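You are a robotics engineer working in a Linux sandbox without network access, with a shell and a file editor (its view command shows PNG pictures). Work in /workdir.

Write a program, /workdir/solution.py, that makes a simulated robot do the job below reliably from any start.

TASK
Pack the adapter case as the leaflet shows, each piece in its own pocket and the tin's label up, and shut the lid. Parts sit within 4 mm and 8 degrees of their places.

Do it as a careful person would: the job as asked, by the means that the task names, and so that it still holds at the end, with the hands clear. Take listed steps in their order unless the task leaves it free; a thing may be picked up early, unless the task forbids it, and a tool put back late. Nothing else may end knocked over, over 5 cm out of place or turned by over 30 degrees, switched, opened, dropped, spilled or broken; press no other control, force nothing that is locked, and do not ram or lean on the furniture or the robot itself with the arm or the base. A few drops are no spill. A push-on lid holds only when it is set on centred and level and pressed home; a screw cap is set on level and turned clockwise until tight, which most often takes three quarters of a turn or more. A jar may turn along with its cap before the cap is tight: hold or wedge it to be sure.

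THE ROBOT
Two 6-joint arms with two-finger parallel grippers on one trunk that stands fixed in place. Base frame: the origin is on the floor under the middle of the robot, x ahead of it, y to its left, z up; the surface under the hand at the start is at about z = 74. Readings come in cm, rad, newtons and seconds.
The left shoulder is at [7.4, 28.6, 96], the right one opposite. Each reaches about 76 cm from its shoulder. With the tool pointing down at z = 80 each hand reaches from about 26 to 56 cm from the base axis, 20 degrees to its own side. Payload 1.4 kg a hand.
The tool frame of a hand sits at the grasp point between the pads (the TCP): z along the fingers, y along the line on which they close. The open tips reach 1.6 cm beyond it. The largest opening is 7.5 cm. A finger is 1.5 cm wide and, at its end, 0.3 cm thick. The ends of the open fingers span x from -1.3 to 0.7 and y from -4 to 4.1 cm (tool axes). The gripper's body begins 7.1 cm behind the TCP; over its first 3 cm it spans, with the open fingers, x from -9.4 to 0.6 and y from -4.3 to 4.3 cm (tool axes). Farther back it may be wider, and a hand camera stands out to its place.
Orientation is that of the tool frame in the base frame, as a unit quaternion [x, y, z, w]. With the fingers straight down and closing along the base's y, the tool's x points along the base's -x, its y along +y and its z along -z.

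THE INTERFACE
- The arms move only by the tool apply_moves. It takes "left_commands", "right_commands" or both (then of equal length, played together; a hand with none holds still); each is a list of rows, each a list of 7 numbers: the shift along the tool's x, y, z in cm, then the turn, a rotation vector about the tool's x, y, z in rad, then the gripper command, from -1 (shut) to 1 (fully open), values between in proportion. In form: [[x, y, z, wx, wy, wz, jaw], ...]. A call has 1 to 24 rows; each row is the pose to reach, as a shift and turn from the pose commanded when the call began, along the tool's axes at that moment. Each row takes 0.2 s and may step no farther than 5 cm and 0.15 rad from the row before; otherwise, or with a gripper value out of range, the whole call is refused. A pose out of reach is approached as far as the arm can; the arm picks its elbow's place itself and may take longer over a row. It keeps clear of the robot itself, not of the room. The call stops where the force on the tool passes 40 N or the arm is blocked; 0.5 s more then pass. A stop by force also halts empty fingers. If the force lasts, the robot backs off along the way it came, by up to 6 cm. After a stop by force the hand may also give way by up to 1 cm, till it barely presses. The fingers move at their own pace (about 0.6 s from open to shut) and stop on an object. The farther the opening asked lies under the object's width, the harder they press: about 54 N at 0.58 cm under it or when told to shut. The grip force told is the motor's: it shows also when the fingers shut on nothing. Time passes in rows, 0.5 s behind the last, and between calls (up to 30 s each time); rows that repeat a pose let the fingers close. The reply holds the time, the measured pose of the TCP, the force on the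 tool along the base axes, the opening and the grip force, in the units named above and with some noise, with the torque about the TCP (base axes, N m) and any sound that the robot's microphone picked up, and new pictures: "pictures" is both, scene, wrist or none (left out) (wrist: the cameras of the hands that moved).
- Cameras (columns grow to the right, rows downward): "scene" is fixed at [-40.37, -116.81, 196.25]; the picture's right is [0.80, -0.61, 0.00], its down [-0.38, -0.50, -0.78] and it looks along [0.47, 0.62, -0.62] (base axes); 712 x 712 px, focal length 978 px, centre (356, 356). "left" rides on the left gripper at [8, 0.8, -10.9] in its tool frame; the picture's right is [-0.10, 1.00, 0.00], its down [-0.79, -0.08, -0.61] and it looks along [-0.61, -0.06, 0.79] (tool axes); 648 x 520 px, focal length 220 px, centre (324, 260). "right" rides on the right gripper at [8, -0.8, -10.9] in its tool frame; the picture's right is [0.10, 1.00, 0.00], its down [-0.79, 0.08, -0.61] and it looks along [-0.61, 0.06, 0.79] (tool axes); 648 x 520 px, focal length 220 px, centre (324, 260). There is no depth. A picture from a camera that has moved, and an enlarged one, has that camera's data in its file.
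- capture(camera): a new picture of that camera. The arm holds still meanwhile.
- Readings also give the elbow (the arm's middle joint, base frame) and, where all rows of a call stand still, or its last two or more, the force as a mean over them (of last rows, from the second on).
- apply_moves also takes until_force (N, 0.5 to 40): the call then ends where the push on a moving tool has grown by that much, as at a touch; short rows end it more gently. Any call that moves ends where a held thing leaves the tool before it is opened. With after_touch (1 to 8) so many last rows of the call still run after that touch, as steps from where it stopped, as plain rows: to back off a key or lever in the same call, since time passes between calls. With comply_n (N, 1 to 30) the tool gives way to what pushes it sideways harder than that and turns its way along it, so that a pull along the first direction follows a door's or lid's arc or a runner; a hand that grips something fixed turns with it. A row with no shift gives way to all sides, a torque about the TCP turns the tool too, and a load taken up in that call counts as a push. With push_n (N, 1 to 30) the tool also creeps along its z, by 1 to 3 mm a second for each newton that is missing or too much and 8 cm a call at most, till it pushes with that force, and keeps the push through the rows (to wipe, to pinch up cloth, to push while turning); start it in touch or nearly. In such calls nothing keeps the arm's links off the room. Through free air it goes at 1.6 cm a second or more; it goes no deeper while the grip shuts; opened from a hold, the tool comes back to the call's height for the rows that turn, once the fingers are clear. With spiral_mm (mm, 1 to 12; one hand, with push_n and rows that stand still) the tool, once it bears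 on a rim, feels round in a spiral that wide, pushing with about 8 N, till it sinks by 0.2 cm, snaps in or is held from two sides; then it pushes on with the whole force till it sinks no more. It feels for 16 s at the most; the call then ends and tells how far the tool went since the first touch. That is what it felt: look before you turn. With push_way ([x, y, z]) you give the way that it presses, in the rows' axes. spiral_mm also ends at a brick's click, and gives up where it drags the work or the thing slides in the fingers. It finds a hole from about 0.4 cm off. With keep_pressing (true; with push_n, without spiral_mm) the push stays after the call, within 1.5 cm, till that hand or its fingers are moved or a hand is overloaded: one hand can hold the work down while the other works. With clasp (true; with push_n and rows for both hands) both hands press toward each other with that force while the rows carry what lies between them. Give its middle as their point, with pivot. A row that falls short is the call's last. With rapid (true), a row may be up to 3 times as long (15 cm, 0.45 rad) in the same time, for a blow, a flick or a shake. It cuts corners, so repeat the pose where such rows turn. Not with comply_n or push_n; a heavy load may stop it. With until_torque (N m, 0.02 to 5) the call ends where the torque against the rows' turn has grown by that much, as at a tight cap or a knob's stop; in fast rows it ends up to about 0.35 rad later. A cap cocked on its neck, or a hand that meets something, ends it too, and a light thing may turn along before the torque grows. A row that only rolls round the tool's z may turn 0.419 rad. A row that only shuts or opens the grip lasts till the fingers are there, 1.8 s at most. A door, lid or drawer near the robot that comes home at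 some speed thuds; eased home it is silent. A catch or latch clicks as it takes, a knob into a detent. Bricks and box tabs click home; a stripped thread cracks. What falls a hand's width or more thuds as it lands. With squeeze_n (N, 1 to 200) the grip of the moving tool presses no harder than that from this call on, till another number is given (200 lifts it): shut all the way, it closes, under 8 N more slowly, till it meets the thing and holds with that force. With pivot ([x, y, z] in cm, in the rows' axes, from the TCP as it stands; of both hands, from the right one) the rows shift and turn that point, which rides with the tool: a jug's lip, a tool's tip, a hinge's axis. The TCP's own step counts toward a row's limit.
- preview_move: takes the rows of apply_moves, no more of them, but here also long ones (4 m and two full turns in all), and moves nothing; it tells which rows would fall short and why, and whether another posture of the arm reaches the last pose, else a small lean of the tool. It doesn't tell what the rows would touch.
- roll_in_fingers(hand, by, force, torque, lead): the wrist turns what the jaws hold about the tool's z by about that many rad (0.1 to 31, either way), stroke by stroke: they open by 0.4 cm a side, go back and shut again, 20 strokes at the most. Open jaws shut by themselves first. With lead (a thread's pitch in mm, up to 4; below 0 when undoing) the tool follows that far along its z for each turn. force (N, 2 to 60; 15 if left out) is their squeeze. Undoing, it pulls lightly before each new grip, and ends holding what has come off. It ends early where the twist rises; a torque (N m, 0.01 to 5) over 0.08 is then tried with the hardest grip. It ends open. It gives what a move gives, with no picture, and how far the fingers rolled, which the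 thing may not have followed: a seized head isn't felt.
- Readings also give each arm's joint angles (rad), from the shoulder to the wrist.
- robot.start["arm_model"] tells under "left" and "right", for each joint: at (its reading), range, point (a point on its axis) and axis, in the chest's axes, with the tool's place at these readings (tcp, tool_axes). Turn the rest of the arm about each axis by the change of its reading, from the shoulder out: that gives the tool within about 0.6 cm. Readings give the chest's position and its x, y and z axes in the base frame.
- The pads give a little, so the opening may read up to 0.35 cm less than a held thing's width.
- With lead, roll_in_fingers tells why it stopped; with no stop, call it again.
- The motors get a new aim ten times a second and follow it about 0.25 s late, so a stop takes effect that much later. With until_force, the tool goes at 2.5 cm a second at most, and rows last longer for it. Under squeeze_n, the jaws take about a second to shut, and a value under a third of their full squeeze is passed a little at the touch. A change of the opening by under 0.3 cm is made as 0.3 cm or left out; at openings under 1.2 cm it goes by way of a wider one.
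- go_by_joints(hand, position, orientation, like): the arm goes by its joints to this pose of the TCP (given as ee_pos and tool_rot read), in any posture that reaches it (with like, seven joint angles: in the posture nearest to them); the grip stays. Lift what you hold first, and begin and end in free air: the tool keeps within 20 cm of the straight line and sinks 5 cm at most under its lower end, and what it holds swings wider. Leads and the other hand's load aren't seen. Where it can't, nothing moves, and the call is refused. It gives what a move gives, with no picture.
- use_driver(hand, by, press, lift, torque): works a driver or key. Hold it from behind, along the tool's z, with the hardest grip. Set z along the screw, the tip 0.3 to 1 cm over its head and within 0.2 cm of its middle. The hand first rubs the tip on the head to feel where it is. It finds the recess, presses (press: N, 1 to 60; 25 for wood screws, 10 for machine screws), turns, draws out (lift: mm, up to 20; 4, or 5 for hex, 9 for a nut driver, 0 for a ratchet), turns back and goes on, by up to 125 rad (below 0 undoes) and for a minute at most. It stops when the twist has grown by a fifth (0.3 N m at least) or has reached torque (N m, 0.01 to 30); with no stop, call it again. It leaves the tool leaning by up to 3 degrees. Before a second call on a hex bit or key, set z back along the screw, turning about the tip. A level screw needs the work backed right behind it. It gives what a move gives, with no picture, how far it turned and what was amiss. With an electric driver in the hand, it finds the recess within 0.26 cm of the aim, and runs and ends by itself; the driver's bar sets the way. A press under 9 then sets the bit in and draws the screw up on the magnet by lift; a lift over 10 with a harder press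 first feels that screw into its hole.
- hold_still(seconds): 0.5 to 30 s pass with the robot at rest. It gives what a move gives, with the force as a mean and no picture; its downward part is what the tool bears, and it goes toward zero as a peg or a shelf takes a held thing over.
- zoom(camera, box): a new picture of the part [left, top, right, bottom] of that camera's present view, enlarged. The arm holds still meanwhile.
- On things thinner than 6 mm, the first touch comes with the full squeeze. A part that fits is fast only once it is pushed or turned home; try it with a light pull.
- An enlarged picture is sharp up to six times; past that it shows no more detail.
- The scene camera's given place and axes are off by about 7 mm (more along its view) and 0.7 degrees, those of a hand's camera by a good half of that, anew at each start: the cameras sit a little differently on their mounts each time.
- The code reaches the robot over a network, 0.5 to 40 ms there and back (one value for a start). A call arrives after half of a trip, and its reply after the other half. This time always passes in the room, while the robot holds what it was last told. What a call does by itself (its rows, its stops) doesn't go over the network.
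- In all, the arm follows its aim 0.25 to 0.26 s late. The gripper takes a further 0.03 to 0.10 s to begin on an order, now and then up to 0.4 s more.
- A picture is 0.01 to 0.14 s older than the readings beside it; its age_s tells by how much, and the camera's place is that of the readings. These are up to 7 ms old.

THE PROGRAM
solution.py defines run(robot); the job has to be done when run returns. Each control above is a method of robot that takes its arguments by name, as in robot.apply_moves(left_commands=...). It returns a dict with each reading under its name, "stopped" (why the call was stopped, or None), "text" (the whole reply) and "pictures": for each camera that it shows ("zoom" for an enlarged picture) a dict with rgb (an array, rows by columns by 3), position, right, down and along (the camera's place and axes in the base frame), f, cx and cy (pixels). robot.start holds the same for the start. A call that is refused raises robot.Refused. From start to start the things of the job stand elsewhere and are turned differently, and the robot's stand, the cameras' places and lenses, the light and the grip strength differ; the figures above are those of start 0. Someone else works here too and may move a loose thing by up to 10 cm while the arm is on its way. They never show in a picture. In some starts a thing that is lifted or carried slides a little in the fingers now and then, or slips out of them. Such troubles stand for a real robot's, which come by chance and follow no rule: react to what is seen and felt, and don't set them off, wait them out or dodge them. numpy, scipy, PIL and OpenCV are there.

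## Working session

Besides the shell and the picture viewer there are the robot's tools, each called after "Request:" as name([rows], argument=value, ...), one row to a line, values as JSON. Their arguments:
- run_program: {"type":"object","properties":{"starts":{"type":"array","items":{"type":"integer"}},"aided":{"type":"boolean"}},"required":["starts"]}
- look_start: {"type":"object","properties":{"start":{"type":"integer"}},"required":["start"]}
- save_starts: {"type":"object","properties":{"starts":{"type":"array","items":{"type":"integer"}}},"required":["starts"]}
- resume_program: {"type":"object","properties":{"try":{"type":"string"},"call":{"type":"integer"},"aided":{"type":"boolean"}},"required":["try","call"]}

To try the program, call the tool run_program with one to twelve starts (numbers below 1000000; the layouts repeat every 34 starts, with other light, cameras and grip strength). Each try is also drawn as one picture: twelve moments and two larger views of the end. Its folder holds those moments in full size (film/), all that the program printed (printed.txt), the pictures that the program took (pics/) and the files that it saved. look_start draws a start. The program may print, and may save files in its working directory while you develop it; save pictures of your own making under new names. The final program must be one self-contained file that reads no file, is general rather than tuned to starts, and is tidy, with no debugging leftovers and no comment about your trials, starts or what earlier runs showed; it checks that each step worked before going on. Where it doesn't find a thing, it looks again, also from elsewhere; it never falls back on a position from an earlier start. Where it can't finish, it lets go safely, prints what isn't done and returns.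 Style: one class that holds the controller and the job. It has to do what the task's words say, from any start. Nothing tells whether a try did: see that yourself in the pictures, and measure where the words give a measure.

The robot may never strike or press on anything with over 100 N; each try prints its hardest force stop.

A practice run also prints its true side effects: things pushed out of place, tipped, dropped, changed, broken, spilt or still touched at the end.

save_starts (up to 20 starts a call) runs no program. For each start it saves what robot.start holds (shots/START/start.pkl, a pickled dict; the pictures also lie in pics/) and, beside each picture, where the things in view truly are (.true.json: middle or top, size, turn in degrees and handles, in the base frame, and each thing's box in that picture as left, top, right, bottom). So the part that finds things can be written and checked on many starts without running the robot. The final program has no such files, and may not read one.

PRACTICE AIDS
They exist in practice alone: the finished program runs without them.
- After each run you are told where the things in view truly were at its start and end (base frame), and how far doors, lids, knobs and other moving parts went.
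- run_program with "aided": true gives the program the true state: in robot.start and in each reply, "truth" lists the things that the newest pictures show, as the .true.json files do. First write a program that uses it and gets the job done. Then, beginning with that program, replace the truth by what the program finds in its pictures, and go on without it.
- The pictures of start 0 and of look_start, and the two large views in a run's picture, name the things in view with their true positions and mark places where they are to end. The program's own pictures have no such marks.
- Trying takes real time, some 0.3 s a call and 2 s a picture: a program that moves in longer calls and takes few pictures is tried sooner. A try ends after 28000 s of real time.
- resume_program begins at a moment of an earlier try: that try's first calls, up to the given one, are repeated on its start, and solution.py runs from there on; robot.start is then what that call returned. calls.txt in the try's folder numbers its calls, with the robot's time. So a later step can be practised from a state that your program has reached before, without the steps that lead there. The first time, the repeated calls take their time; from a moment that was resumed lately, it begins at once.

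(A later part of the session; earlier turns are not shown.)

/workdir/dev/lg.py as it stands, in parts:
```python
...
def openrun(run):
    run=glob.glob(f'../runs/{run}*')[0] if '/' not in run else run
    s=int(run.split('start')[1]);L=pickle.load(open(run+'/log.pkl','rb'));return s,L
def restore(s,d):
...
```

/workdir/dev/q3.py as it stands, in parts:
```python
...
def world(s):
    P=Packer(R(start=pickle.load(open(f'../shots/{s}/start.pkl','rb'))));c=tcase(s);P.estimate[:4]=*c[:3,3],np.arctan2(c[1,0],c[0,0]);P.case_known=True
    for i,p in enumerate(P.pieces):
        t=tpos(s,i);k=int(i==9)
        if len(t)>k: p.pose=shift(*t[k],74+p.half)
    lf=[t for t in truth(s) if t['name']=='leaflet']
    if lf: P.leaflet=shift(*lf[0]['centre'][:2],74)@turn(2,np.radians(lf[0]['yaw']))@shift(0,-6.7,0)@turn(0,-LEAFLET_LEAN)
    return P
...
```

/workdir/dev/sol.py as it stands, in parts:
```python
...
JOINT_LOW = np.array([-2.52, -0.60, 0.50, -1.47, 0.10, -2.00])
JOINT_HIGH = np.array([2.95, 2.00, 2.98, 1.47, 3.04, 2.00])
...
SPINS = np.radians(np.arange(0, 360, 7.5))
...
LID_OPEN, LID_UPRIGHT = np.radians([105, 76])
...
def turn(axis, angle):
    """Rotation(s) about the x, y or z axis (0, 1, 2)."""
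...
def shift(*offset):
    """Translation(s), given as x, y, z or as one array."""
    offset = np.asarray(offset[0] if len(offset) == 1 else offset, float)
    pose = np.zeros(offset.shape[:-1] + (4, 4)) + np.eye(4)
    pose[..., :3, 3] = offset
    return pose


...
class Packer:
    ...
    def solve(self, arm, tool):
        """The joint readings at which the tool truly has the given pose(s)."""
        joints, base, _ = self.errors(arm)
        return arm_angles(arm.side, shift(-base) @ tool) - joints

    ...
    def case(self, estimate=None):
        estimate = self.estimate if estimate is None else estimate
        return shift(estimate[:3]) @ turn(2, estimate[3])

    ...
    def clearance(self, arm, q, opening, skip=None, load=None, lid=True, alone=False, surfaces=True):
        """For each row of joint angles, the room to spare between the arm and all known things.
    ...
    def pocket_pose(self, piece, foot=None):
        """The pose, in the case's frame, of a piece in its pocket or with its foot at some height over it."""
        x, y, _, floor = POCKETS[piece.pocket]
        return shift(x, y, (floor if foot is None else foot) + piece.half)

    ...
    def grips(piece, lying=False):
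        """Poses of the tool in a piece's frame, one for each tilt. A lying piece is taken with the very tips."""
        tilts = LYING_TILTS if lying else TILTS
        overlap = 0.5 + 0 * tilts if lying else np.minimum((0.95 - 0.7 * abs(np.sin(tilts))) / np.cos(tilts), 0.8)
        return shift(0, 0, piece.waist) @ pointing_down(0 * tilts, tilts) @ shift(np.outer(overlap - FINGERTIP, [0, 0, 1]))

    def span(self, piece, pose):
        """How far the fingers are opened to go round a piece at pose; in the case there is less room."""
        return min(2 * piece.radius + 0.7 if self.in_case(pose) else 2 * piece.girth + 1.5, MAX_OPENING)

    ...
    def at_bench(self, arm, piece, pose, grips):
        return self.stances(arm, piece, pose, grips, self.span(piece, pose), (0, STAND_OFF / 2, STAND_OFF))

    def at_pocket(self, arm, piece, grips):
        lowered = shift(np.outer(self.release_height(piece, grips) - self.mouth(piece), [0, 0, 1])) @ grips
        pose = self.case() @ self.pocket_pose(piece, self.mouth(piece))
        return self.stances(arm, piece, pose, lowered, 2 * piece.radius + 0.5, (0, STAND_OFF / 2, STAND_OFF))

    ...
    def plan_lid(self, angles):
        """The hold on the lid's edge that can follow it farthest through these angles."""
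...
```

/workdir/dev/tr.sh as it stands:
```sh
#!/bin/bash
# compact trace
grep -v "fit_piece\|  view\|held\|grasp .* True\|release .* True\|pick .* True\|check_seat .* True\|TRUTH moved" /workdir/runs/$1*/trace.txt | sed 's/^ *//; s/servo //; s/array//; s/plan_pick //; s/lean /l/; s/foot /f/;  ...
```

```bash
cd /workdir/dev; cat q3.py | head -30; cat > s2.py <<'E'
from q3 import *
P=world(16)
for p in P.pieces[:8]: p.pose=None;p.seat=P.pocket_pose(p)
print(P.estimate[:4])
for p in P.pieces[8:]:
    print(p.name,p.pose[:3,3],'in case frame',(inv(P.case())@p.pose)[:3,3].round(1))
for p in P.pieces[8:10]:
  for la in (105,76):
    P.lid_angle=np.radians(la)
    for a in P.arms: print(p.name,la,a.name,P.at_bench(a,p,p.pose,P.grips(p))[0].round(1),P.at_pocket(a,p,P.grips(p))[0].round(1))
E
python s2.py
```

```text
from off import *
import sys
def world(s):
    P=Packer(R(start=pickle.load(open(f'../shots/{s}/start.pkl','rb'))));c=tcase(s);P.estimate[:4]=*c[:3,3],np.arctan2(c[1,0],c[0,0]);P.case_known=True
    for i,p in enumerate(P.pieces):
        t=tpos(s,i);k=int(i==9)
        if len(t)>k: p.pose=shift(*t[k],74+p.half)
    lf=[t for t in truth(s) if t['name']=='leaflet']
    if lf: P.leaflet=shift(*lf[0]['centre'][:2],74)@turn(2,np.radians(lf[0]['yaw']))@shift(0,-6.7,0)@turn(0,-LEAFLET_LEAN)
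    return P
if __name__=='__main__':
  for s in range(34):
    P=world(s);o=[];t=time.time()
    for a0,goal in((LID_OPEN,LID_UPRIGHT),(LID_UPRIGHT,LID_OPEN),(LID_OPEN,0)):
        if goal==0:
            for p in P.pieces: p.pose,p.seat=None,P.pocket_pose(p)
        P.lid_angle=a0;an=np.linspace(a0,goal,int(abs(goal-a0)/0.06)+2);pl=P.plan_lid(an)
        o.append((pl.arm.name[0],int(np.degrees(an[len(pl.tools)-1]).round())) if len(pl.tools) else None)
    print(s,P.estimate[:2],int(np.degrees(P.estimate[3])),o,'%.1fs'%(time.time()-t))
[49.1   8.3  74.   -2.93]
first adapter [67.1  0.7 76.1] in case frame [-16.   11.2   2.1]
second adapter [30.5 17.3 76.1] in case frame [ 16.3 -12.7   2.1]
tin [48.5 23.8 75.3] in case frame [ -2.6 -15.3   1.3]
first adapter 105 left [-inf -inf -inf -inf -inf -inf -inf -inf -inf -inf -inf -inf -inf] [3.4 3.6 3.3 3.6 3.3 3.6 3.2 3.6 3.2 3.6 3.6 3.6 3.6]
first adapter 105 right [-inf -inf -inf -inf -inf -inf -inf -inf -inf -inf -inf -inf -inf] [-inf -inf -inf -inf -inf -inf -inf -inf -inf  3.6  3.6  3.6  3.5]
first adapter 76 left [-inf -inf -inf -inf -inf -inf -inf -inf -inf -inf -inf -inf -inf] [3.4 3.5 2.8 3.5 2.9 3.4 3.2 3.4 3.2 3.4 3.6 3.6 3.6]
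first adapter 76 right [-inf -inf -inf -inf -inf -inf -inf -inf -inf -inf -inf -inf -inf] [-inf -inf -inf -inf -inf -inf -inf -inf -inf  3.5  3.4  3.4  3.4]
second adapter 105 left [3.6 3.6 3.6 3.6 3.6 3.6 3.6 3.5 3.5 3.4 3.3 3.3 3.2] [3.6 3.6 3.4 3.6 3.3 3.6 3.3 3.6 3.3 3.6 3.6 3.6 3.6]
second adapter 105 right [ 2.5 -inf  3.   3.5  3.2  3.6  3.2  3.6  3.   3.6  3.6  3.6  3.6] [-inf -inf -inf -inf -inf -inf -inf  3.6  2.3  3.6  3.6  3.6  3.6]
second adapter 76 left [3.6 3.6 3.6 3.6 3.6 3.6 3.6 3.5 3.5 3.4 3.3 3.3 3.2] [3.5 3.5 3.4 3.4 3.3 3.4 3.3 3.4 3.3 3.4 3.6 3.6 3.6]
second adapter 76 right [ 2.5 -inf  3.   3.5  3.2  3.6  3.2  3.6  2.9  3.6  3.6  3.6  3.6] [-inf -inf -inf -inf -inf -inf -inf  3.5  2.3  3.5  3.4  3.4  3.4]
```

View /workdir/runs/021_start12/film.png

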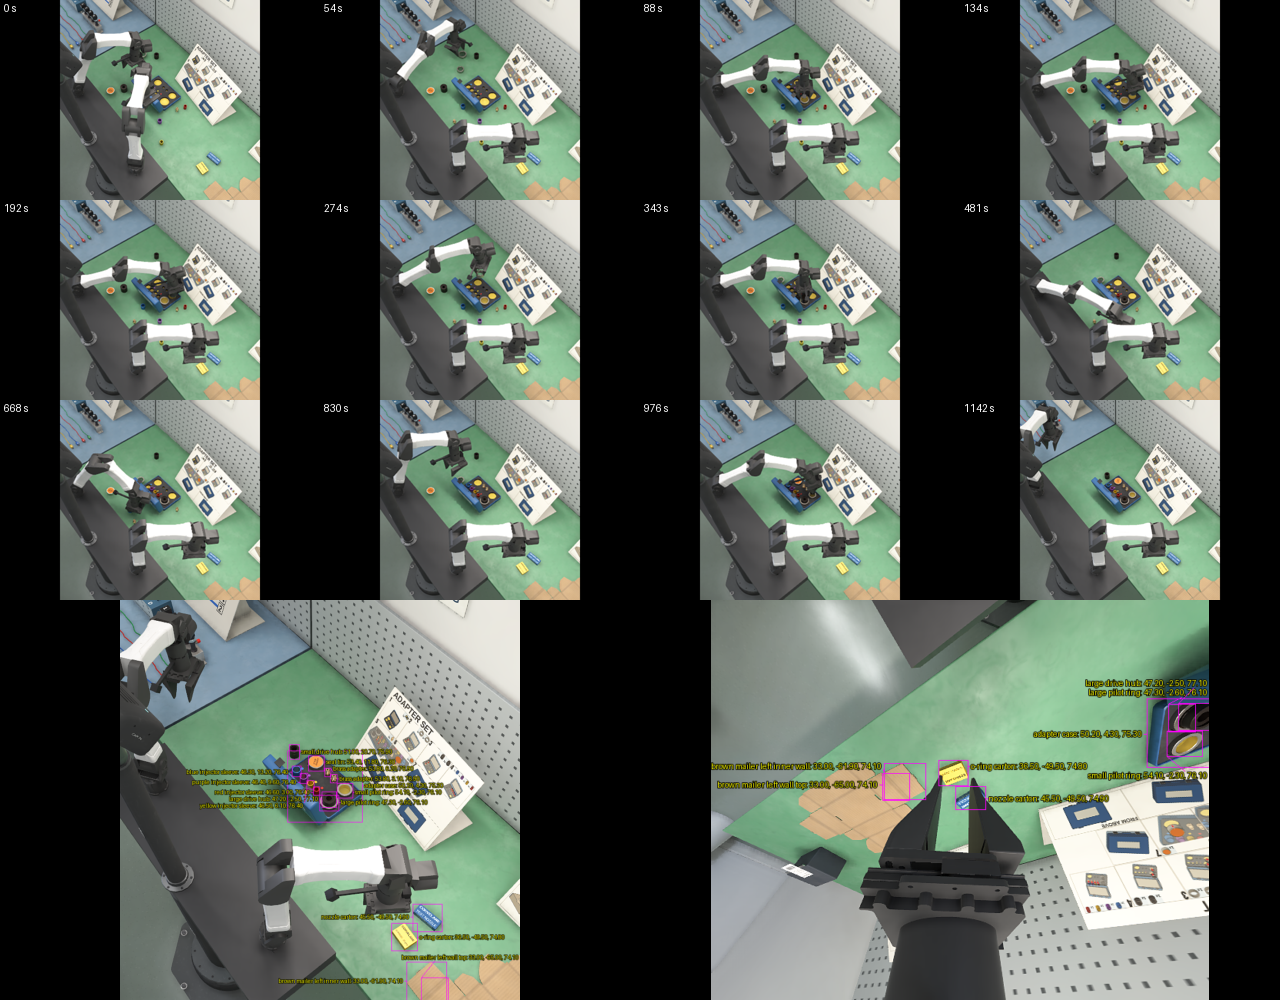

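```bash
cd /workdir/dev; cat > s2.py <<'E'
from q3 import *
P=world(16)
for p in P.pieces[:8]: p.pose=None;p.seat=P.pocket_pose(p)
p=P.pieces[8];print(P.leaflet[:3,3])
import sol
for la in (105,76):
  P.lid_angle=np.radians(la)
  for a in P.arms:
    for t in (29,35,40,44,48,54,60,66,72):
        sol.TILTS=np.radians([t]);g=P.grips(p)[0];tools=p.pose@turn(2,SPINS)@g
        qs=[P.solve(a,shift(0,0,l)@tools) for l in (0,3.2)]
        spare=np.min([np.minimum(q-JOINT_LOW,JOINT_HIGH-q).min(-1) for q in qs],0)
        room=np.min([P.clearance(a,q,P.span(p,p.pose),skip=p,alone=True,surfaces=False) for q in qs],0)
        room2=np.min([P.clearance(a,q,P.span(p,p.pose),skip=p,alone=True,surfaces=False,lid=False) for q in qs],0)
        ok=spare>-0.04
        print(la,a.name,t,[(int(np.degrees(SPINS[i])),float(spare[i].round(2)),float(room[i].round(1)),float(room2[i].round(1))) for i in np.nonzero(ok)[0] if room[i]>-2])
E
python s2.py
```

```text
[ 63.9  -28.12  74.  ]
105 left 29 []
105 left 35 []
105 left 40 []
105 left 44 []
105 left 48 [(315, -0.03, -1.9, -0.4)]
105 left 54 [(307, 0.22, -1.3, -0.4), (315, 0.35, -1.9, -1.0)]
105 left 60 [(292, -0.04, -0.5, 0.4), (300, 0.29, -1.3, -1.3), (307, 0.45, -1.9, -1.9), (315, 0.55, -1.9, -1.9)]
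105 left 66 [(292, 0.24, -1.0, -1.0), (300, 0.45, -1.3, -1.3)]
105 left 72 []
105 right 29 []
105 right 35 []
105 right 40 []
105 right 44 []
105 right 48 []
105 right 54 []
105 right 60 []
105 right 66 []
105 right 72 []
76 left 29 []
76 left 35 []
76 left 40 []
76 left 44 []
76 left 48 []
76 left 54 []
76 left 60 [(292, -0.04, -1.5, 0.4)]
76 left 66 [(292, 0.24, -1.5, -1.0)]
76 left 72 []
76 right 29 []
76 right 35 []
76 right 40 []
76 right 44 []
76 right 48 [(29, 0.05, -1.9, 1.1), (37, -0.03, -1.6, 0.7)]
76 right 54 [(37, 0.36, -1.5, 0.5), (45, 0.28, -1.0, 0.0), (52, 0.14, -0.7, -0.7)]
76 right 60 [(37, 0.56, -1.5, 0.3), (45, 0.5, -0.9, -0.2), (52, 0.4, -0.9, -0.9), (59, 0.23, -1.7, -1.7)]
76 right 66 [(37, 0.68, -1.5, -1.0), (45, 0.63, -1.0, -1.0), (52, 0.54, -1.1, -1.1), (59, 0.4, -2.0, -2.0)]
76 right 72 []
```

```bash
cd /workdir/dev; cat > s2.py <<'E'
from q3 import *
P=world(16)
for p in P.pieces[:8]: p.pose=None;p.seat=P.pocket_pose(p)
p=P.pieces[8]
import sol
c0=P.estimate[:4].copy()
sol.TILTS=np.radians([35,40,44,48,54,60])
for la,d in [(a,(0,0)) for a in (70,65,60,50,40)]+[(105,d) for d in ((-2,0),(-3,0),(-4,0),(0,-3),(0,3),(-3,-3),(-3,3))]+[(76,d) for d in ((-2,0),(-4,0),(0,3),(-3,3))]:
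  P.lid_angle=np.radians(la);P.estimate[:2]=c0[:2]+d
  print(la,d,[P.at_bench(a,p,p.pose,P.grips(p))[0].round(1) for a in P.arms])
E
python s2.py; ls ../shots/16/pics
```

```text
70 (0, 0) [array([-inf, -inf, -inf, -inf, -inf, -inf]), array([-inf, -inf, -inf, -inf, -inf, -inf])]
65 (0, 0) [array([-inf, -inf, -inf, -inf, -inf, -inf]), array([-inf, -inf, -inf, -inf, -inf, -inf])]
60 (0, 0) [array([-inf, -inf, -inf, -inf, -inf, -inf]), array([-inf, -inf, -inf, -inf, -inf, -inf])]
50 (0, 0) [array([-inf, -inf, -inf, -inf, -inf, -inf]), array([-inf, -inf, -inf, -inf, -inf, -inf])]
40 (0, 0) [array([-inf, -inf, -inf, -inf, -inf, -inf]), array([-inf, -inf, -inf, -inf, -inf, -inf])]
105 (-2, 0) [array([-inf, -inf, -inf, -inf, -inf,  2.8]), array([-inf, -inf, -inf, -inf, -inf, -inf])]
105 (-3, 0) [array([-inf, -inf, -inf, -inf,  2.7,  2.8]), array([-inf, -inf, -inf, -inf, -inf, -inf])]
105 (-4, 0) [array([-inf, -inf, -inf,  2.5,  3.3,  2.8]), array([-inf, -inf, -inf, -inf, -inf, -inf])]
105 (0, -3) [array([-inf, -inf, -inf, -inf, -inf, -inf]), array([-inf, -inf, -inf, -inf, -inf, -inf])]
105 (0, 3) [array([-inf, -inf, -inf, -inf, -inf, -inf]), array([-inf, -inf, -inf, -inf, -inf, -inf])]
105 (-3, -3) [array([-inf, -inf, -inf,  2.4,  3.3,  2.8]), array([-inf, -inf, -inf, -inf, -inf, -inf])]
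105 (-3, 3) [array([-inf, -inf, -inf, -inf, -inf, -inf]), array([-inf, -inf, -inf, -inf, -inf, -inf])]
76 (-2, 0) [array([-inf, -inf, -inf, -inf, -inf, -inf]), array([-inf, -inf, -inf, -inf,  1.8, -inf])]
76 (-4, 0) [array([-inf, -inf, -inf, -inf,  2.8,  2.8]), array([-inf, -inf, -inf,  2.3,  2.9,  2.7])]
76 (0, 3) [array([-inf, -inf, -inf, -inf, -inf, -inf]), array([-inf, -inf, -inf,  2.4,  3.3,  3. ])]
76 (-3, 3) [array([-inf, -inf, -inf, -inf, -inf,   1.]), array([-inf, -inf, -inf,  2.8,  3.6,  3. ])]
000_left.json
000_left.png
000_left.true.json
000_right.json
000_right.png
000_right.true.json
000_scene.json
000_scene.png
000_scene.true.json
```

View /workdir/shots/16/pics/000_scene.png

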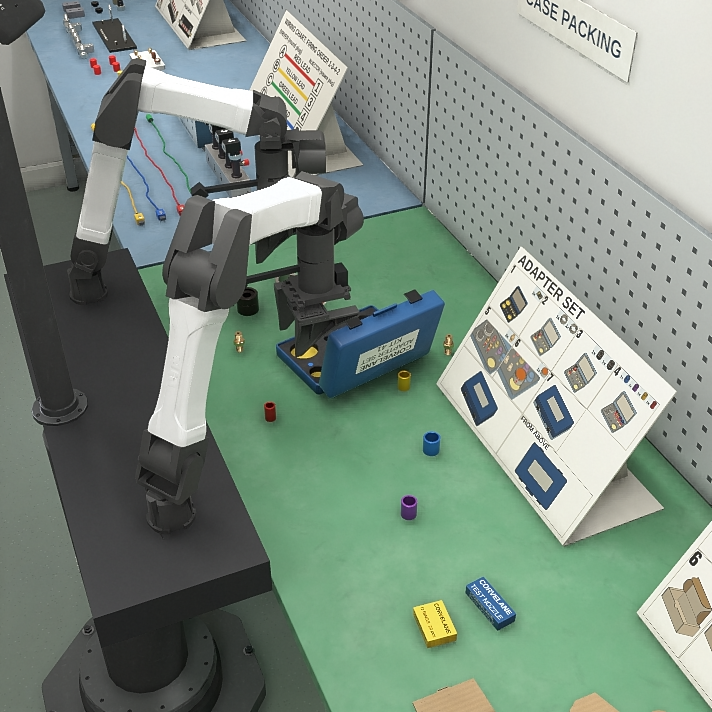

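Request:
run_program(starts=[35,43,57,61,63,65], aided=true)

```text
start 35: the program ran to its end; ended at 1860 s after 1047 calls; force stops 0; side effects: none; picture: runs/022_start35/film.png
truly, at the start (base frame, cm): adapter case middle [48.5, 2.0, 75.3], turned -98.0 degrees; large pilot ring middle [71.1, 11.2, 75.1], turned 77.0 degrees; large drive hub middle [52.1, 22.4, 76.1], turned -100.0 degrees; small pilot ring middle [40.6, 21.6, 75.1], turned -97.0 degrees; small drive hub middle [29.5, 22.0, 75.9], turned -62.0 degrees; red injector sleeve middle [60.2, -21.1, 75.6], turned 17.0 degrees; yellow injector sleeve middle [31.5, -20.6, 75.6], turned 127.0 degrees; purple injector sleeve middle [36.3, 10.5, 75.6], turned -67.0 degrees; blue injector sleeve middle [32.3, -5.8, 75.6], turned 166.0 degrees; brass adapter middle [58.7, -29.0, 76.1], turned -158.0 degrees; brass adapter middle [36.4, -19.3, 76.1], turned 131.0 degrees; seal tin middle [29.9, 35.8, 75.3], turned 161.0 degrees; adapter case lid middle [60.5, 0.4, 83.3], turned to 105.0 degrees (shut 0.0, open 105.0)
truly, at the end (base frame, cm): adapter case middle [48.5, 2.0, 75.3], turned -98.0 degrees; large pilot ring middle [71.1, 11.2, 75.1], turned 77.0 degrees; large drive hub middle [52.1, 22.4, 76.1], turned -100.0 degrees; small pilot ring middle [45.7, 9.3, 76.1], turned -105.0 degrees; small drive hub middle [45.6, 9.3, 76.9], turned -70.0 degrees; red injector sleeve middle [52.2, 2.7, 76.4], turned 85.0 degrees; yellow injector sleeve middle [51.7, -0.3, 76.4], turned 179.0 degrees; purple injector sleeve middle [51.4, -3.7, 76.4], turned -45.0 degrees; blue injector sleeve middle [50.8, -7.3, 76.4], turned -160.0 degrees; brass adapter middle [44.7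, 0.7, 76.9], turned -75.0 degrees; brass adapter middle [45.1, 3.9, 76.9], turned 153.0 degrees; seal tin middle [44.1, -4.8, 76.3], turned 87.0 degrees; o-ring carton middle [41.5, -59.5, 74.8], turned -96.0 degrees; green square plug middle [44.0, 67.3, 74.8], turned 180.0 degrees; nozzle carton middle [50.5, -59.5, 74.9], turned -82.0 degrees; brown mailer left inner wall middle [38.0, -71.9, 74.1], turned to -0.0 degrees (shut 90.0, open 0.0)
truly, parts that move: adapter case lid turns from 0 (shut) to 105 (open) degrees: 105 at the start, 90 to 105 on the way, 105 at the end; brown mailer left inner wall turns from 90 (shut) to 0 (open) degrees: -0 at the start, -0 to -0 on the way, -0 at the end
Not done: large ring not packed, large hub not packed, lid not shut

start 43: the program ran to its end; ended at 974 s after 486 calls; force stops 0; side effects: none; picture: runs/022_start43/film.png
truly, at the start (base frame, cm): adapter case middle [47.7, 5.0, 75.3], turned 2.0 degrees; large pilot ring middle [60.8, 24.7, 75.1], turned 172.0 degrees; large drive hub middle [30.5, 40.6, 76.1], turned 30.0 degrees; small drive hub middle [44.3, 27.9, 75.9], turned 84.0 degrees; red injector sleeve middle [35.9, -31.7, 75.6], turned 146.0 degrees; yellow injector sleeve middle [40.5, -19.0, 75.6], turned -87.0 degrees; purple injector sleeve middle [45.9, -17.9, 75.6], turned -27.0 degrees; blue injector sleeve middle [52.0, -28.7, 75.6], turned 169.0 degrees; brass adapter middle [57.3, -31.2, 76.1], turned 102.0 degrees; brass adapter middle [29.1, -26.7, 76.1], turned 103.0 degrees; seal tin middle [30.0, -6.1, 75.3], turned -134.0 degrees; adapter case lid middle [47.2, 17.2, 83.3], turned to 105.0 degrees (shut 0.0, open 105.0)
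truly, at the end (base frame, cm): adapter case middle [47.8, 5.1, 75.3], turned 2.0 degrees; large drive hub middle [40.8, 7.8, 77.1], turned -20.0 degrees; small drive hub middle [41.0, 1.2, 76.9], turned 42.0 degrees; red injector sleeve middle [46.4, 8.7, 76.4], turned 156.0 degrees; yellow injector sleeve middle [49.5, 8.8, 76.4], turned -83.0 degrees; purple injector sleeve middle [53.0, 8.9, 76.4], turned 5.0 degrees; blue injector sleeve middle [56.5, 9.0, 76.4], turned -173.0 degrees; brass adapter middle [46.6, 1.5, 76.9], turned 155.0 degrees; brass adapter middle [49.7, 1.5, 76.9], turned 82.0 degrees; seal tin middle [55.3, 1.9, 76.3], turned -104.0 degrees; o-ring carton middle [41.5, -59.5, 74.8], turned -96.0 degrees; yellow square plug middle [29.0, 67.3, 74.8], turned 180.0 degrees; blue square plug middle [34.0, 67.3, 74.8], turned 180.0 degrees; red square plug middle [39.0, 67.3, 74.8], turned 180.0 degrees; nozzle carton middle [50.5, -59.5, 74.9], turned -82.0 degrees; green square plug middle [44.0, 67.3, 74.8], turned 180.0 degrees
truly, parts that move: adapter case lid turns from 0 (shut) to 105 (open) degrees: 105 at the start, -0 to 105 on the way, -0 at the end; brown mailer left inner wall turns from 90 (shut) to 0 (open) degrees: -0 at the start, -0 to -0 on the way, -0 at the end; brown mailer left wall top turns from 90 (shut) to 0 (open) degrees: -0 at the start, -0 to -0 on the way, -0 at the end; brown mailer left outer wall turns from 90 (shut) to 0 (open) degrees: -0 at the start, -0 to -0 on the way, -0 at the end

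start 57: the program ran to its end; ended at 781 s after 401 calls; force stops 0; side effects: none; picture: runs/022_start57/film.png
truly, at the start (base frame, cm): adapter case middle [38.5, 4.7, 75.3], turned -12.0 degrees; large pilot ring middle [36.7, 40.7, 75.1], turned 162.0 degrees; large drive hub middle [32.2, 21.3, 76.1], turned -91.0 degrees; small pilot ring middle [61.9, 32.1, 75.1], turned 132.0 degrees; small drive hub middle [46.0, 25.3, 75.9], turned -152.0 degrees; red injector sleeve middle [43.6, -30.1, 75.6], turned 74.0 degrees; yellow injector sleeve middle [54.8, -5.4, 75.6], turned 40.0 degrees; purple injector sleeve middle [62.8, -23.0, 75.6], turned 177.0 degrees; blue injector sleeve middle [56.3, -16.7, 75.6], turned -28.0 degrees; brass adapter middle [49.1, -8.7, 76.1], turned -124.0 degrees; brass adapter middle [39.5, -9.4, 76.1], turned -133.0 degrees; seal tin middle [60.3, 5.3, 75.3], turned -117.0 degrees; adapter case lid middle [41.0, 16.6, 83.3], turned to 105.0 degrees (shut 0.0, open 105.0)
truly, at the end (base frame, cm): adapter case middle [38.5, 4.7, 75.3], turned -12.0 degrees; large pilot ring middle [32.5, 9.0, 76.1], turned 98.0 degrees; large drive hub middle [32.4, 9.0, 77.1], turned 143.0 degrees; small pilot ring middle [31.0, 2.4, 76.1], turned 127.0 degrees; small drive hub middle [52.3, 19.9, 75.9], turned -153.0 degrees; red injector sleeve middle [38.0, 8.4, 76.4], turned 85.0 degrees; yellow injector sleeve middle [41.0, 7.8, 76.4], turned 88.0 degrees; purple injector sleeve middle [44.4, 7.0, 76.4], turned -116.0 degrees; blue injector sleeve middle [48.0, 6.4, 76.4], turned 42.0 degrees; brass adapter middle [39.5, 0.7, 76.9], turned -76.0 degrees; brass adapter middle [36.4, 1.4, 76.9], turned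 -123.0 degrees; seal tin middle [45.0, -0.2, 76.3], turned -92.0 degrees; o-ring carton middle [41.5, -54.5, 74.8], turned -96.0 degrees; adapter case lid middle [41.0, 16.6, 83.3], turned to 105.0 degrees (shut 0.0, open 105.0); nozzle carton middle [50.5, -54.5, 74.9], turned -82.0 degrees; brown mailer left inner wall middle [38.0, -66.9, 74.1], turned to -0.0 degrees (shut 90.0, open 0.0)
truly, parts that move: adapter case lid turns from 0 (shut) to 105 (open) degrees: 105 at the start, 78 to 105 on the way, 105 at the end; brown mailer left inner wall turns from 90 (shut) to 0 (open) degrees: -0 at the start, -0 to -0 on the way, -0 at the end
Not done: small hub not packed, lid not shut

start 61: the program ran to its end; ended at 768 s after 410 calls; force stops 0; side effects: none; picture: runs/022_start61/film.png
truly, at the start (base frame, cm): adapter case middle [48.4, -4.0, 75.3], turned -82.0 degrees; large pilot ring middle [52.0, 18.6, 75.1], turned 165.0 degrees; large drive hub middle [64.5, 9.5, 76.1], turned 61.0 degrees; small pilot ring middle [33.7, 22.9, 75.1], turned -141.0 degrees; small drive hub middle [56.3, 26.7, 75.9], turned 146.0 degrees; red injector sleeve middle [34.3, -3.7, 75.6], turned 68.0 degrees; yellow injector sleeve middle [46.2, -35.6, 75.6], turned 39.0 degrees; purple injector sleeve middle [50.0, -30.6, 75.6], turned 62.0 degrees; blue injector sleeve middle [53.0, -36.0, 75.6], turned 67.0 degrees; brass adapter middle [33.3, -19.1, 76.1], turned -36.0 degrees; brass adapter middle [29.5, -4.7, 76.1], turned 167.0 degrees; seal tin middle [31.8, 5.7, 75.3], turned 173.0 degrees; adapter case lid middle [60.4, -2.3, 83.3], turned to 105.0 degrees (shut 0.0, open 105.0)
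truly, at the end (base frame, cm): adapter case middle [48.4, -4.0, 75.3], turned -82.0 degrees; large pilot ring middle [50.3, 3.2, 76.1], turned -172.0 degrees; large drive hub middle [50.3, 3.3, 77.1], turned 54.0 degrees; small pilot ring middle [43.8, 2.2, 76.1], turned -163.0 degrees; small drive hub middle [43.7, 2.3, 76.9], turned 116.0 degrees; red injector sleeve middle [51.7, -2.3, 76.4], turned 76.0 degrees; yellow injector sleeve middle [52.2, -5.4, 76.4], turned 136.0 degrees; purple injector sleeve middle [52.7, -8.7, 76.4], turned 160.0 degrees; blue injector sleeve middle [53.2, -12.2, 76.4], turned -83.0 degrees; brass adapter middle [44.6, -3.1, 76.9], turned -28.0 degrees; brass adapter middle [45.0, -6.3, 76.9], turned 70.0 degrees; seal tin middle [46.1, -11.8, 76.3], turned 98.0 degrees; red square plug middle [39.0, 57.3, 74.8], turned 180.0 degrees; green square plug middle [44.0, 57.3, 74.8], turned 180.0 degrees; o-ring carton middle [41.5, -69.5, 74.8], turned -96.0 degrees; nozzle carton middle [50.5, -69.5, 74.9], turned -82.0 degrees
truly, parts that move: adapter case lid turns from 0 (shut) to 105 (open) degrees: 105 at the start, -0 to 105 on the way, -0 at the end

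start 63: the program ran to its end; ended at 747 s after 388 calls; force stops 0; side effects: none; picture: runs/022_start63/film.png
truly, at the start (base frame, cm): adapter case middle [50.0, -0.4, 75.3], turned 97.0 degrees; large pilot ring middle [29.2, 26.3, 75.1], turned -101.0 degrees; large drive hub middle [41.7, 19.4, 76.1], turned 1.0 degrees; small pilot ring middle [61.5, 18.6, 75.1], turned 17.0 degrees; small drive hub middle [53.9, 22.7, 75.9], turned 158.0 degrees; red injector sleeve middle [49.1, -25.3, 75.6], turned 12.0 degrees; yellow injector sleeve middle [50.3, -35.0, 75.6], turned 1.0 degrees; purple injector sleeve middle [33.8, -32.1, 75.6], turned -141.0 degrees; blue injector sleeve middle [50.2, -19.0, 75.6], turned 114.0 degrees; brass adapter middle [40.3, -21.3, 76.1], turned -123.0 degrees; brass adapter middle [32.4, 1.1, 76.1], turned 8.0 degrees; seal tin middle [33.0, 15.4, 75.3], turned -55.0 degrees; adapter case lid middle [38.0, -1.9, 83.3], turned to 105.0 degrees (shut 0.0, open 105.0)
truly, at the end (base frame, cm): adapter case middle [50.0, -0.4, 75.3], turned 97.0 degrees; large pilot ring middle [47.8, -7.5, 76.1], turned -55.0 degrees; large drive hub middle [47.8, -7.4, 77.1], turned -37.0 degrees; small drive hub middle [54.5, -6.7, 76.9], turned 131.0 degrees; yellow injector sleeve middle [46.2, 1.0, 76.4], turned 83.0 degrees; purple injector sleeve middle [45.8, 4.4, 76.4], turned -35.0 degrees; brass adapter middle [53.7, -1.4, 76.9], turned -94.0 degrees; brass adapter middle [53.5, 1.7, 76.9], turned 16.0 degrees; seal tin middle [52.5, 7.3, 76.3], turned -34.0 degrees; yellow square plug middle [29.0, 62.3, 74.8], turned 180.0 degrees; red square plug middle [39.0, 62.3, 74.8], turned 180.0 degrees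; green square plug middle [44.0, 62.3, 74.8], turned 180.0 degrees; o-ring carton middle [41.5, -64.5, 74.8], turned -96.0 degrees; nozzle carton middle [50.5, -64.5, 74.9], turned -82.0 degrees; brown mailer left inner wall middle [38.0, -76.9, 74.1], turned to -0.0 degrees (shut 90.0, open 0.0)
truly, parts that move: adapter case lid turns from 0 (shut) to 105 (open) degrees: 105 at the start, -0 to 105 on the way, -0 at the end; brown mailer left inner wall turns from 90 (shut) to 0 (open) degrees: -0 at the start, -0 to -0 on the way, -0 at the end

start 65: the program ran to its end; ended at 637 s after 329 calls; force stops 0; side effects: none; picture: runs/022_start65/film.png
truly, at the start (base frame, cm): adapter case middle [37.6, 2.6, 75.3], turned -85.0 degrees; large pilot ring middle [47.1, 31.0, 75.1], turned 171.0 degrees; large drive hub middle [53.4, 15.4, 76.1], turned 138.0 degrees; small pilot ring middle [49.5, 39.8, 75.1], turned -126.0 degrees; small drive hub middle [24.7, 45.3, 75.9], turned 92.0 degrees; red injector sleeve middle [47.5, -24.7, 75.6], turned 88.0 degrees; yellow injector sleeve middle [21.8, -2.2, 75.6], turned -61.0 degrees; purple injector sleeve middle [20.2, -19.3, 75.6], turned 88.0 degrees; blue injector sleeve middle [24.9, -13.8, 75.6], turned 153.0 degrees; brass adapter middle [32.3, -27.9, 76.1], turned 4.0 degrees; brass adapter middle [30.8, -17.5, 76.1], turned 42.0 degrees; seal tin middle [31.1, 23.2, 75.3], turned -167.0 degrees; adapter case lid middle [49.7, 3.7, 83.3], turned to 105.0 degrees (shut 0.0, open 105.0); leaflet middle [69.5, -23.0, 87.3], turned -94.0 degrees
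truly, at the end (base frame, cm): adapter case middle [37.6, 2.6, 75.3], turned -85.0 degrees; large pilot ring middle [40.1, 9.7, 76.1], turned 56.0 degrees; large drive hub middle [40.1, 9.7, 77.1], turned 29.0 degrees; small pilot ring middle [33.3, 9.1, 76.1], turned -165.0 degrees; small drive hub middle [33.3, 9.1, 76.9], turned -15.0 degrees; red injector sleeve middle [41.1, 4.2, 76.4], turned 166.0 degrees; yellow injector sleeve middle [21.8, -2.2, 75.6], turned -61.0 degrees; purple injector sleeve middle [41.7, -2.3, 76.4], turned 176.0 degrees; blue injector sleeve middle [42.0, -5.9, 76.4], turned 143.0 degrees; brass adapter middle [34.2, 0.5, 76.9], turned 91.0 degrees; brass adapter middle [33.9, 3.7, 76.9], turned 63.0 degrees; seal tin middle [34.9, -5.1, 76.3], turned 166.0 degrees; o-ring carton middle [31.5, -54.5, 74.8], turned -96.0 degrees; nozzle carton middle [40.5, -54.5, 74.9], turned -82.0 degrees; brown mailer left inner wall middle [28.0, -66.9, 74.1], turned to -0.0 degrees (shut 90.0, open 0.0); brown mailer left wall top middle [28.0, -70.0, 74.1], turned to -0.0 degrees (shut 90.0, open 0.0)
truly, parts that move: adapter case lid turns from 0 (shut) to 105 (open) degrees: 105 at the start, 75.9 to 105 on the way, 105 at the end; brown mailer left inner wall turns from 90 (shut) to 0 (open) degrees: -0 at the start, -0 to -0 on the way, -0 at the end; brown mailer left wall top turns from 90 (shut) to 0 (open) degrees: -0 at the start, -0 to -0 on the way, -0 at the end
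Not done: yellow sleeve not packed, lid not shut
```

```bash
cd /workdir; f(){ dev/tr.sh $1 | grep -v "^seat\|place .* True\|^\[ *-\?[0-9]" | cut -c1-110 | sed 's/np.float64//g; s/[0-9.]*s$//' | uniq -c| sed 's/^ *1 //'; }; f 022_start35 | head -24; echo; f 022_start57 | head -40; echo; f 022_start65 | head -40
```

```text
sight_piece ['large ring'] False 
pick_out ['large ring'] False 
pick_out ['large ring'] True 
search ['large ring'] True 
survey [] True 
['large ring'] None 
plan_lid [] ('left', 10, 10, (10.52)) 
sight_lid [] (None, (105.0)) 
swing_lid [] False 
plan_lid [] ('left', 2, 2, (2.52)) 
sight_lid [] (None, (105.0)) 
swing_lid [] True 
fetch_from_behind_lid ['large ring'] True 
['large ring'] None 
plan_lid [] ('left', 10, 10, (10.52)) 
sight_lid [] (None, (104.0)) 
swing_lid [] False 
plan_lid [] ('left', 2, 2, (2.52)) 
sight_lid [] (None, (105.0)) 
swing_lid [] True 
fetch_from_behind_lid ['large ring'] True 
['large ring'] None 
plan_lid [] ('left', 10, 10, (10.52)) 
sight_lid [] (None, (105.0)) 

sight_case [] False 
      2 sight_piece ['small hub'] False 
pick_out ['small hub'] False 
      3 sight_piece ['small hub'] False 
pick_out ['small hub'] False 
      2 sight_piece ['small hub'] False 
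sight_piece ['small hub'] False 
pick_out ['small hub'] False 
sight_piece ['small hub'] False 
pick_out ['small hub'] True 
search ['small hub'] True 
survey [] True 
['large ring'] ('left', 'tilt 0', ([36.6, 40.8, 76.6])) 
['small ring'] ('left', 'tilt 22', ([61.5, 31.8, 76.5])) 
['large hub'] ('left', 'tilt 0', ([46.5, 25.5, 78. ])) 
slow route 3.4
sight_piece ['large hub'] False 
pick ['large hub'] False 
sight_case [] False 
pick_out ['large hub'] True 
search ['large hub'] True 
['large hub'] None 
plan_lid [] ('left', 10, 10, (11.26)) 
sight_lid [] (None, (73.0)) 
swing_lid [] True 
['large hub'] ('left', 'tilt 8', ([32.1, 21.4, 77.8])) 
set_down ['left'] True 
plan_lid [] ('left', 11, 11, (12.28)) 
sight_lid [] (None, (96.0)) 
swing_lid [] True 
fetch_from_behind_lid ['large hub'] True 
['large hub'] ('left', 'tilt 0', ([26., 25., 78.])) 
slow route 2.3
['small hub'] ('right', 'tilt 25', ([29.3, 2. , 79.2])) 
slow route 2.2
pick ['small hub'] False 
['small hub'] None 
let_go [] None 
['red sleeve'] ('right', 'tilt 22', ([ 43.7, -30.3, 77. ])) 
['yellow sleeve'] ('right', 'tilt 40', ([54.1, -5.4, 76.9])) 

      2 sight_piece ['yellow sleeve'] False 
pick_out ['yellow sleeve'] False 
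pick_out ['yellow sleeve'] True 
search ['yellow sleeve'] True 
survey [] True 
['large ring'] ('left', 'tilt 0', ([47.1, 30.6, 76.6])) 
['small ring'] ('left', 'tilt 0', ([49.5, 39.3, 76.6])) 
['large hub'] None 
plan_lid [] ('left', 10, 10, (10.96)) 
sight_lid [] (None, (77.0)) 
swing_lid [] True 
['large hub'] ('left', 'tilt 8', ([53.3, 15. , 78. ])) 
set_down ['left'] True 
plan_lid [] ('left', 10, 10, (10.75)) 
sight_lid [] (None, (105.0)) 
swing_lid [] True 
fetch_from_behind_lid ['large hub'] True 
['large hub'] ('left', 'tilt 0', ([51., 20., 78.])) 
['small hub'] ('left', 'tilt 0', ([24.6, 45. , 77.7])) 
['red sleeve'] ('right', 'tilt 15', ([ 47.5, -25.2, 77. ])) 
['yellow sleeve'] None 
let_go [] None 
['purple sleeve'] ('right', 'tilt 22', ([ 20.3, -19.8, 77. ])) 
['blue sleeve'] ('left', 'tilt 15', ([ 24.8, -14.2, 77. ])) 
['first adapter'] ('right', 'tilt 0', ([ 30.9, -18.3, 78.6])) 
['second adapter'] ('right', 'tilt 0', ([ 32.4, -28.5, 78.6])) 
['tin'] ('left', 'tilt 0', ([31.2, 22.8, 76.7])) 
sight_piece ['tin'] False 
pick ['tin'] False 
pick_out ['tin'] True 
search ['tin'] True 
['tin'] ('left', 'tilt 0', ([36.8, 22. , 77. ])) 
['yellow sleeve'] None 
let_go [] None 
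['yellow sleeve'] None 
      2 let_go [] None 
```

```bash
cd /workdir; for r in 35 57 65; do echo == $r; grep -B200 -m1 "survey" runs/022_start$r/trace.txt | grep -v "sight_case" | sed 's/^ *//; s/ [0-9.]*s$//; s/fit_piece \[[^]]*\]//; s/sight_piece \[[^]]*\]/SP/' | tail -n +12| tr '\n' ';' | cut -c1-1500; echo; done; grep -h "fit_piece" -A1 runs/02[12]*/trace.txt | head -0; python - <<'E'
import glob,re,collections,numpy as np
sc=collections.defaultdict(list)
for f in glob.glob('/workdir/runs/02[012]*/trace.txt'):
    tag=None
    for l in open(f):
        m=re.match(r'\s*view \d+ (\S+) ',l)
        if m: tag=m[1];first=True
        m=re.match(r"\s*fit_piece \['(.*)'\] (\S+)",l)
        if m and tag=='pick' and first: sc[m[1]].append(float(m[2]));first=False
for k,v in sc.items(): print(k,len(v),np.sort(v)[:8],np.median(v))
E
```

```text
== 35
 0.10;SP False;pick_out ['large ring'] False;view 10 wide large ring left 66.8;view 11 pick_out large ring left 66.8; 0.62; 0.63;pick_out ['large ring'] True;search ['large ring'] True;survey [] True;

== 57
 0.23; 0.15; 0.15; 0.14; 0.13; 0.09; 0.09; 0.24; 0.24;SP False;view 10 pick_out small hub left 53.8; 0.08; 0.05; 0.12; 0.02; 0.04; 0.05; 0.09; 0.06; 0.08; 0.11;SP False;pick_out ['small hub'] False;view 11 wide small hub right 77.6;view 12 pick_out small hub right 77.6; 0.07; 0.18; 0.07; 0.07; 0.08; 0.22; 0.13; 0.05; 0.08; 0.13;SP False;view 13 pick_out small hub right 77.6; 0.22; 0.09; 0.16; 0.05; 0.17; 0.17; 0.17; 0.22; 0.20; 0.18;SP False;view 14 pick_out small hub right 77.6; 0.16; 0.09; 0.10; 0.12; 0.09; 0.18; 0.12; 0.23; 0.10; 0.06;SP False;pick_out ['small hub'] False;view 15 wide small hub right 97.1;view 16 pick_out small hub right 97.1; 0.09; 0.09; 0.13; 0.14; 0.13; 0.18; 0.17; 0.17; 0.17; 0.19;SP False;view 17 pick_out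 small hub right 97.1; 0.19; 0.17; 0.18; 0.19; 0.14; 0.22; 0.22; 0.13; 0.21; 0.14;SP False;view 18 pick_out small hub right 97.1; 0.19; 0.24; 0.16; 0.26;SP False;pick_out ['small hub'] False;view 19 wide small hub right 112.0;view 20 pick_out small hub right 112.0; 0.29; 0.10; 0.29; 0.21; 0.14; 0.18; 0.14;SP False;view 21 pick_out small hub right 112.0; 0.18; 0.14; 0.41; 0.43; 0.14; 0.15; 0.19; 0.15; 0.11; 0.09;pick_out ['small hub'] True;search ['small hub'] True;survey [] True;

== 65
 0.17; 0.12; 0.15; 0.14; 0.14; 0.15; 0.15; 0.29; 0.26;SP False;view 10 pick_out yellow sleeve left 58.7; 0.15; 0.17; 0.12; 0.22; 0.14; 0.14; 0.14; 0.18; 0.19; 0.21;SP False;pick_out ['yellow sleeve'] False;view 11 wide yellow sleeve left 73.8;view 12 pick_out yellow sleeve left 73.8; 0.20; 0.17; 0.39; 0.36; 0.24; 0.18; 0.19; 0.20; 0.20; 0.13;pick_out ['yellow sleeve'] True;search ['yellow sleeve'] True;survey [] True;

large ring 28 [0.03 0.15 0.61 0.61 0.61 0.62 0.62 0.62] 0.64
small ring 36 [0.44 0.55 0.58 0.6  0.6  0.6  0.61 0.61] 0.63
large hub 36 [0.01 0.54 0.56 0.56 0.56 0.58 0.58 0.59] 0.65
small hub 37 [0.32 0.52 0.52 0.52 0.53 0.53 0.53 0.56] 0.59
red sleeve 24 [0.49 0.58 0.65 0.66 0.66 0.66 0.66 0.67] 0.67
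yellow sleeve 39 [0.   0.46 0.49 0.64 0.65 0.65 0.66 0.66] 0.68
purple sleeve 30 [0.52 0.54 0.6  0.63 0.63 0.63 0.63 0.65] 0.665
blue sleeve 30 [0.61 0.62 0.62 0.65 0.65 0.65 0.66 0.66] 0.67
first adapter 24 [0.46 0.47 0.47 0.47 0.5  0.5  0.5  0.51] 0.515
second adapter 31 [0.47 0.48 0.48 0.49 0.5  0.5  0.5  0.5 ] 0.52
tin 27 [0.03 0.61 0.62 0.63 0.63 0.64 0.65 0.65] 0.67
```

```bash
cd /workdir/dev; grep -n -m12 "view\|plan_lid\|!!" <(sed -n '/survey/,$p' ../runs/022_start35/trace.txt) | cut -c1-150; python lg.py -w 022_start35 12,13,11,14; cat > s3.py <<'E'
from lg import *
s,L=openrun('022_start35');P,v,p=restore(s,L[12])
import sol
orig=P.lid_path;rec=[]
def lp(*a):
    t=orig(*a);rec.append((a,t));return t
P.lid_path=lp
an=np.linspace(LID_OPEN,LID_UPRIGHT,10);pl=P.plan_lid(an)
for a,t in rec:
    if np.allclose(t[0],pl.tools[0]) and np.allclose(t[-1],pl.tools[-1]): print(a[1],np.degrees(a[2]),a[3:])
print(pl.tools[:,:3,3].round(1)[[0,4,9]]);print(P.solve(pl.arm,pl.tools).round(2)[[0,4,9]]);print(P.estimate[:4],P.pieces[0].pose[:3,3])
for la in (105,90,76,70):
    P.lid_angle=np.radians(la);print(la,P.at_bench(P.arms[0],P.pieces[0],P.pieces[0].pose,P.grips(P.pieces[0]))[0].round(1))
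E
python s3.py
```

```text
3:   plan_lid [] ('left', 10, 10, np.float64(10.52)) 0.6s
4:  view 12 wide None left 73.2
5:  view 13 wide None left 86.3
8:   plan_lid [] ('left', 2, 2, np.float64(2.52)) 0.9s
9:  view 14 wide None left 92.3
10:  view 15 wide None left 103.3
15:   plan_lid [] ('left', 10, 10, np.float64(10.52)) 0.5s
16:  view 16 wide None left 108.8
17:  view 17 wide None left 122.1
20:   plan_lid [] ('left', 2, 2, np.float64(2.52)) 0.6s
21:  view 18 wide None left 127.5
22:  view 19 wide None left 138.3
-3.9 [45. 50.] (0, 0)
-3.9 [45. 50.] (0, 0)
[[63.3  3.9 89.8]
 [58.5  4.5 89.5]
 [53.8  5.2 89.7]]
[[ 0.58  0.95  1.02  0.42  1.9  -1.28]
 [ 0.62  0.76  1.37  0.27  1.92 -1.25]
 [ 0.67  0.61  1.63  0.18  1.96 -1.21]]
[48.56  1.97 74.02 -1.71] [71.17 10.98 75.15]
105 [-inf -inf -inf -inf -inf -inf -inf -inf -inf -inf -inf -inf -inf]
90 [-inf -inf -inf -inf -inf -inf -inf -inf -inf -inf -inf -inf -inf]
76 [-inf -inf -inf -inf -inf -inf -inf -inf -inf -inf -inf -inf -inf]
70 [-inf -inf -inf -inf -inf -inf -inf -inf -inf -inf -inf -inf -inf]
```

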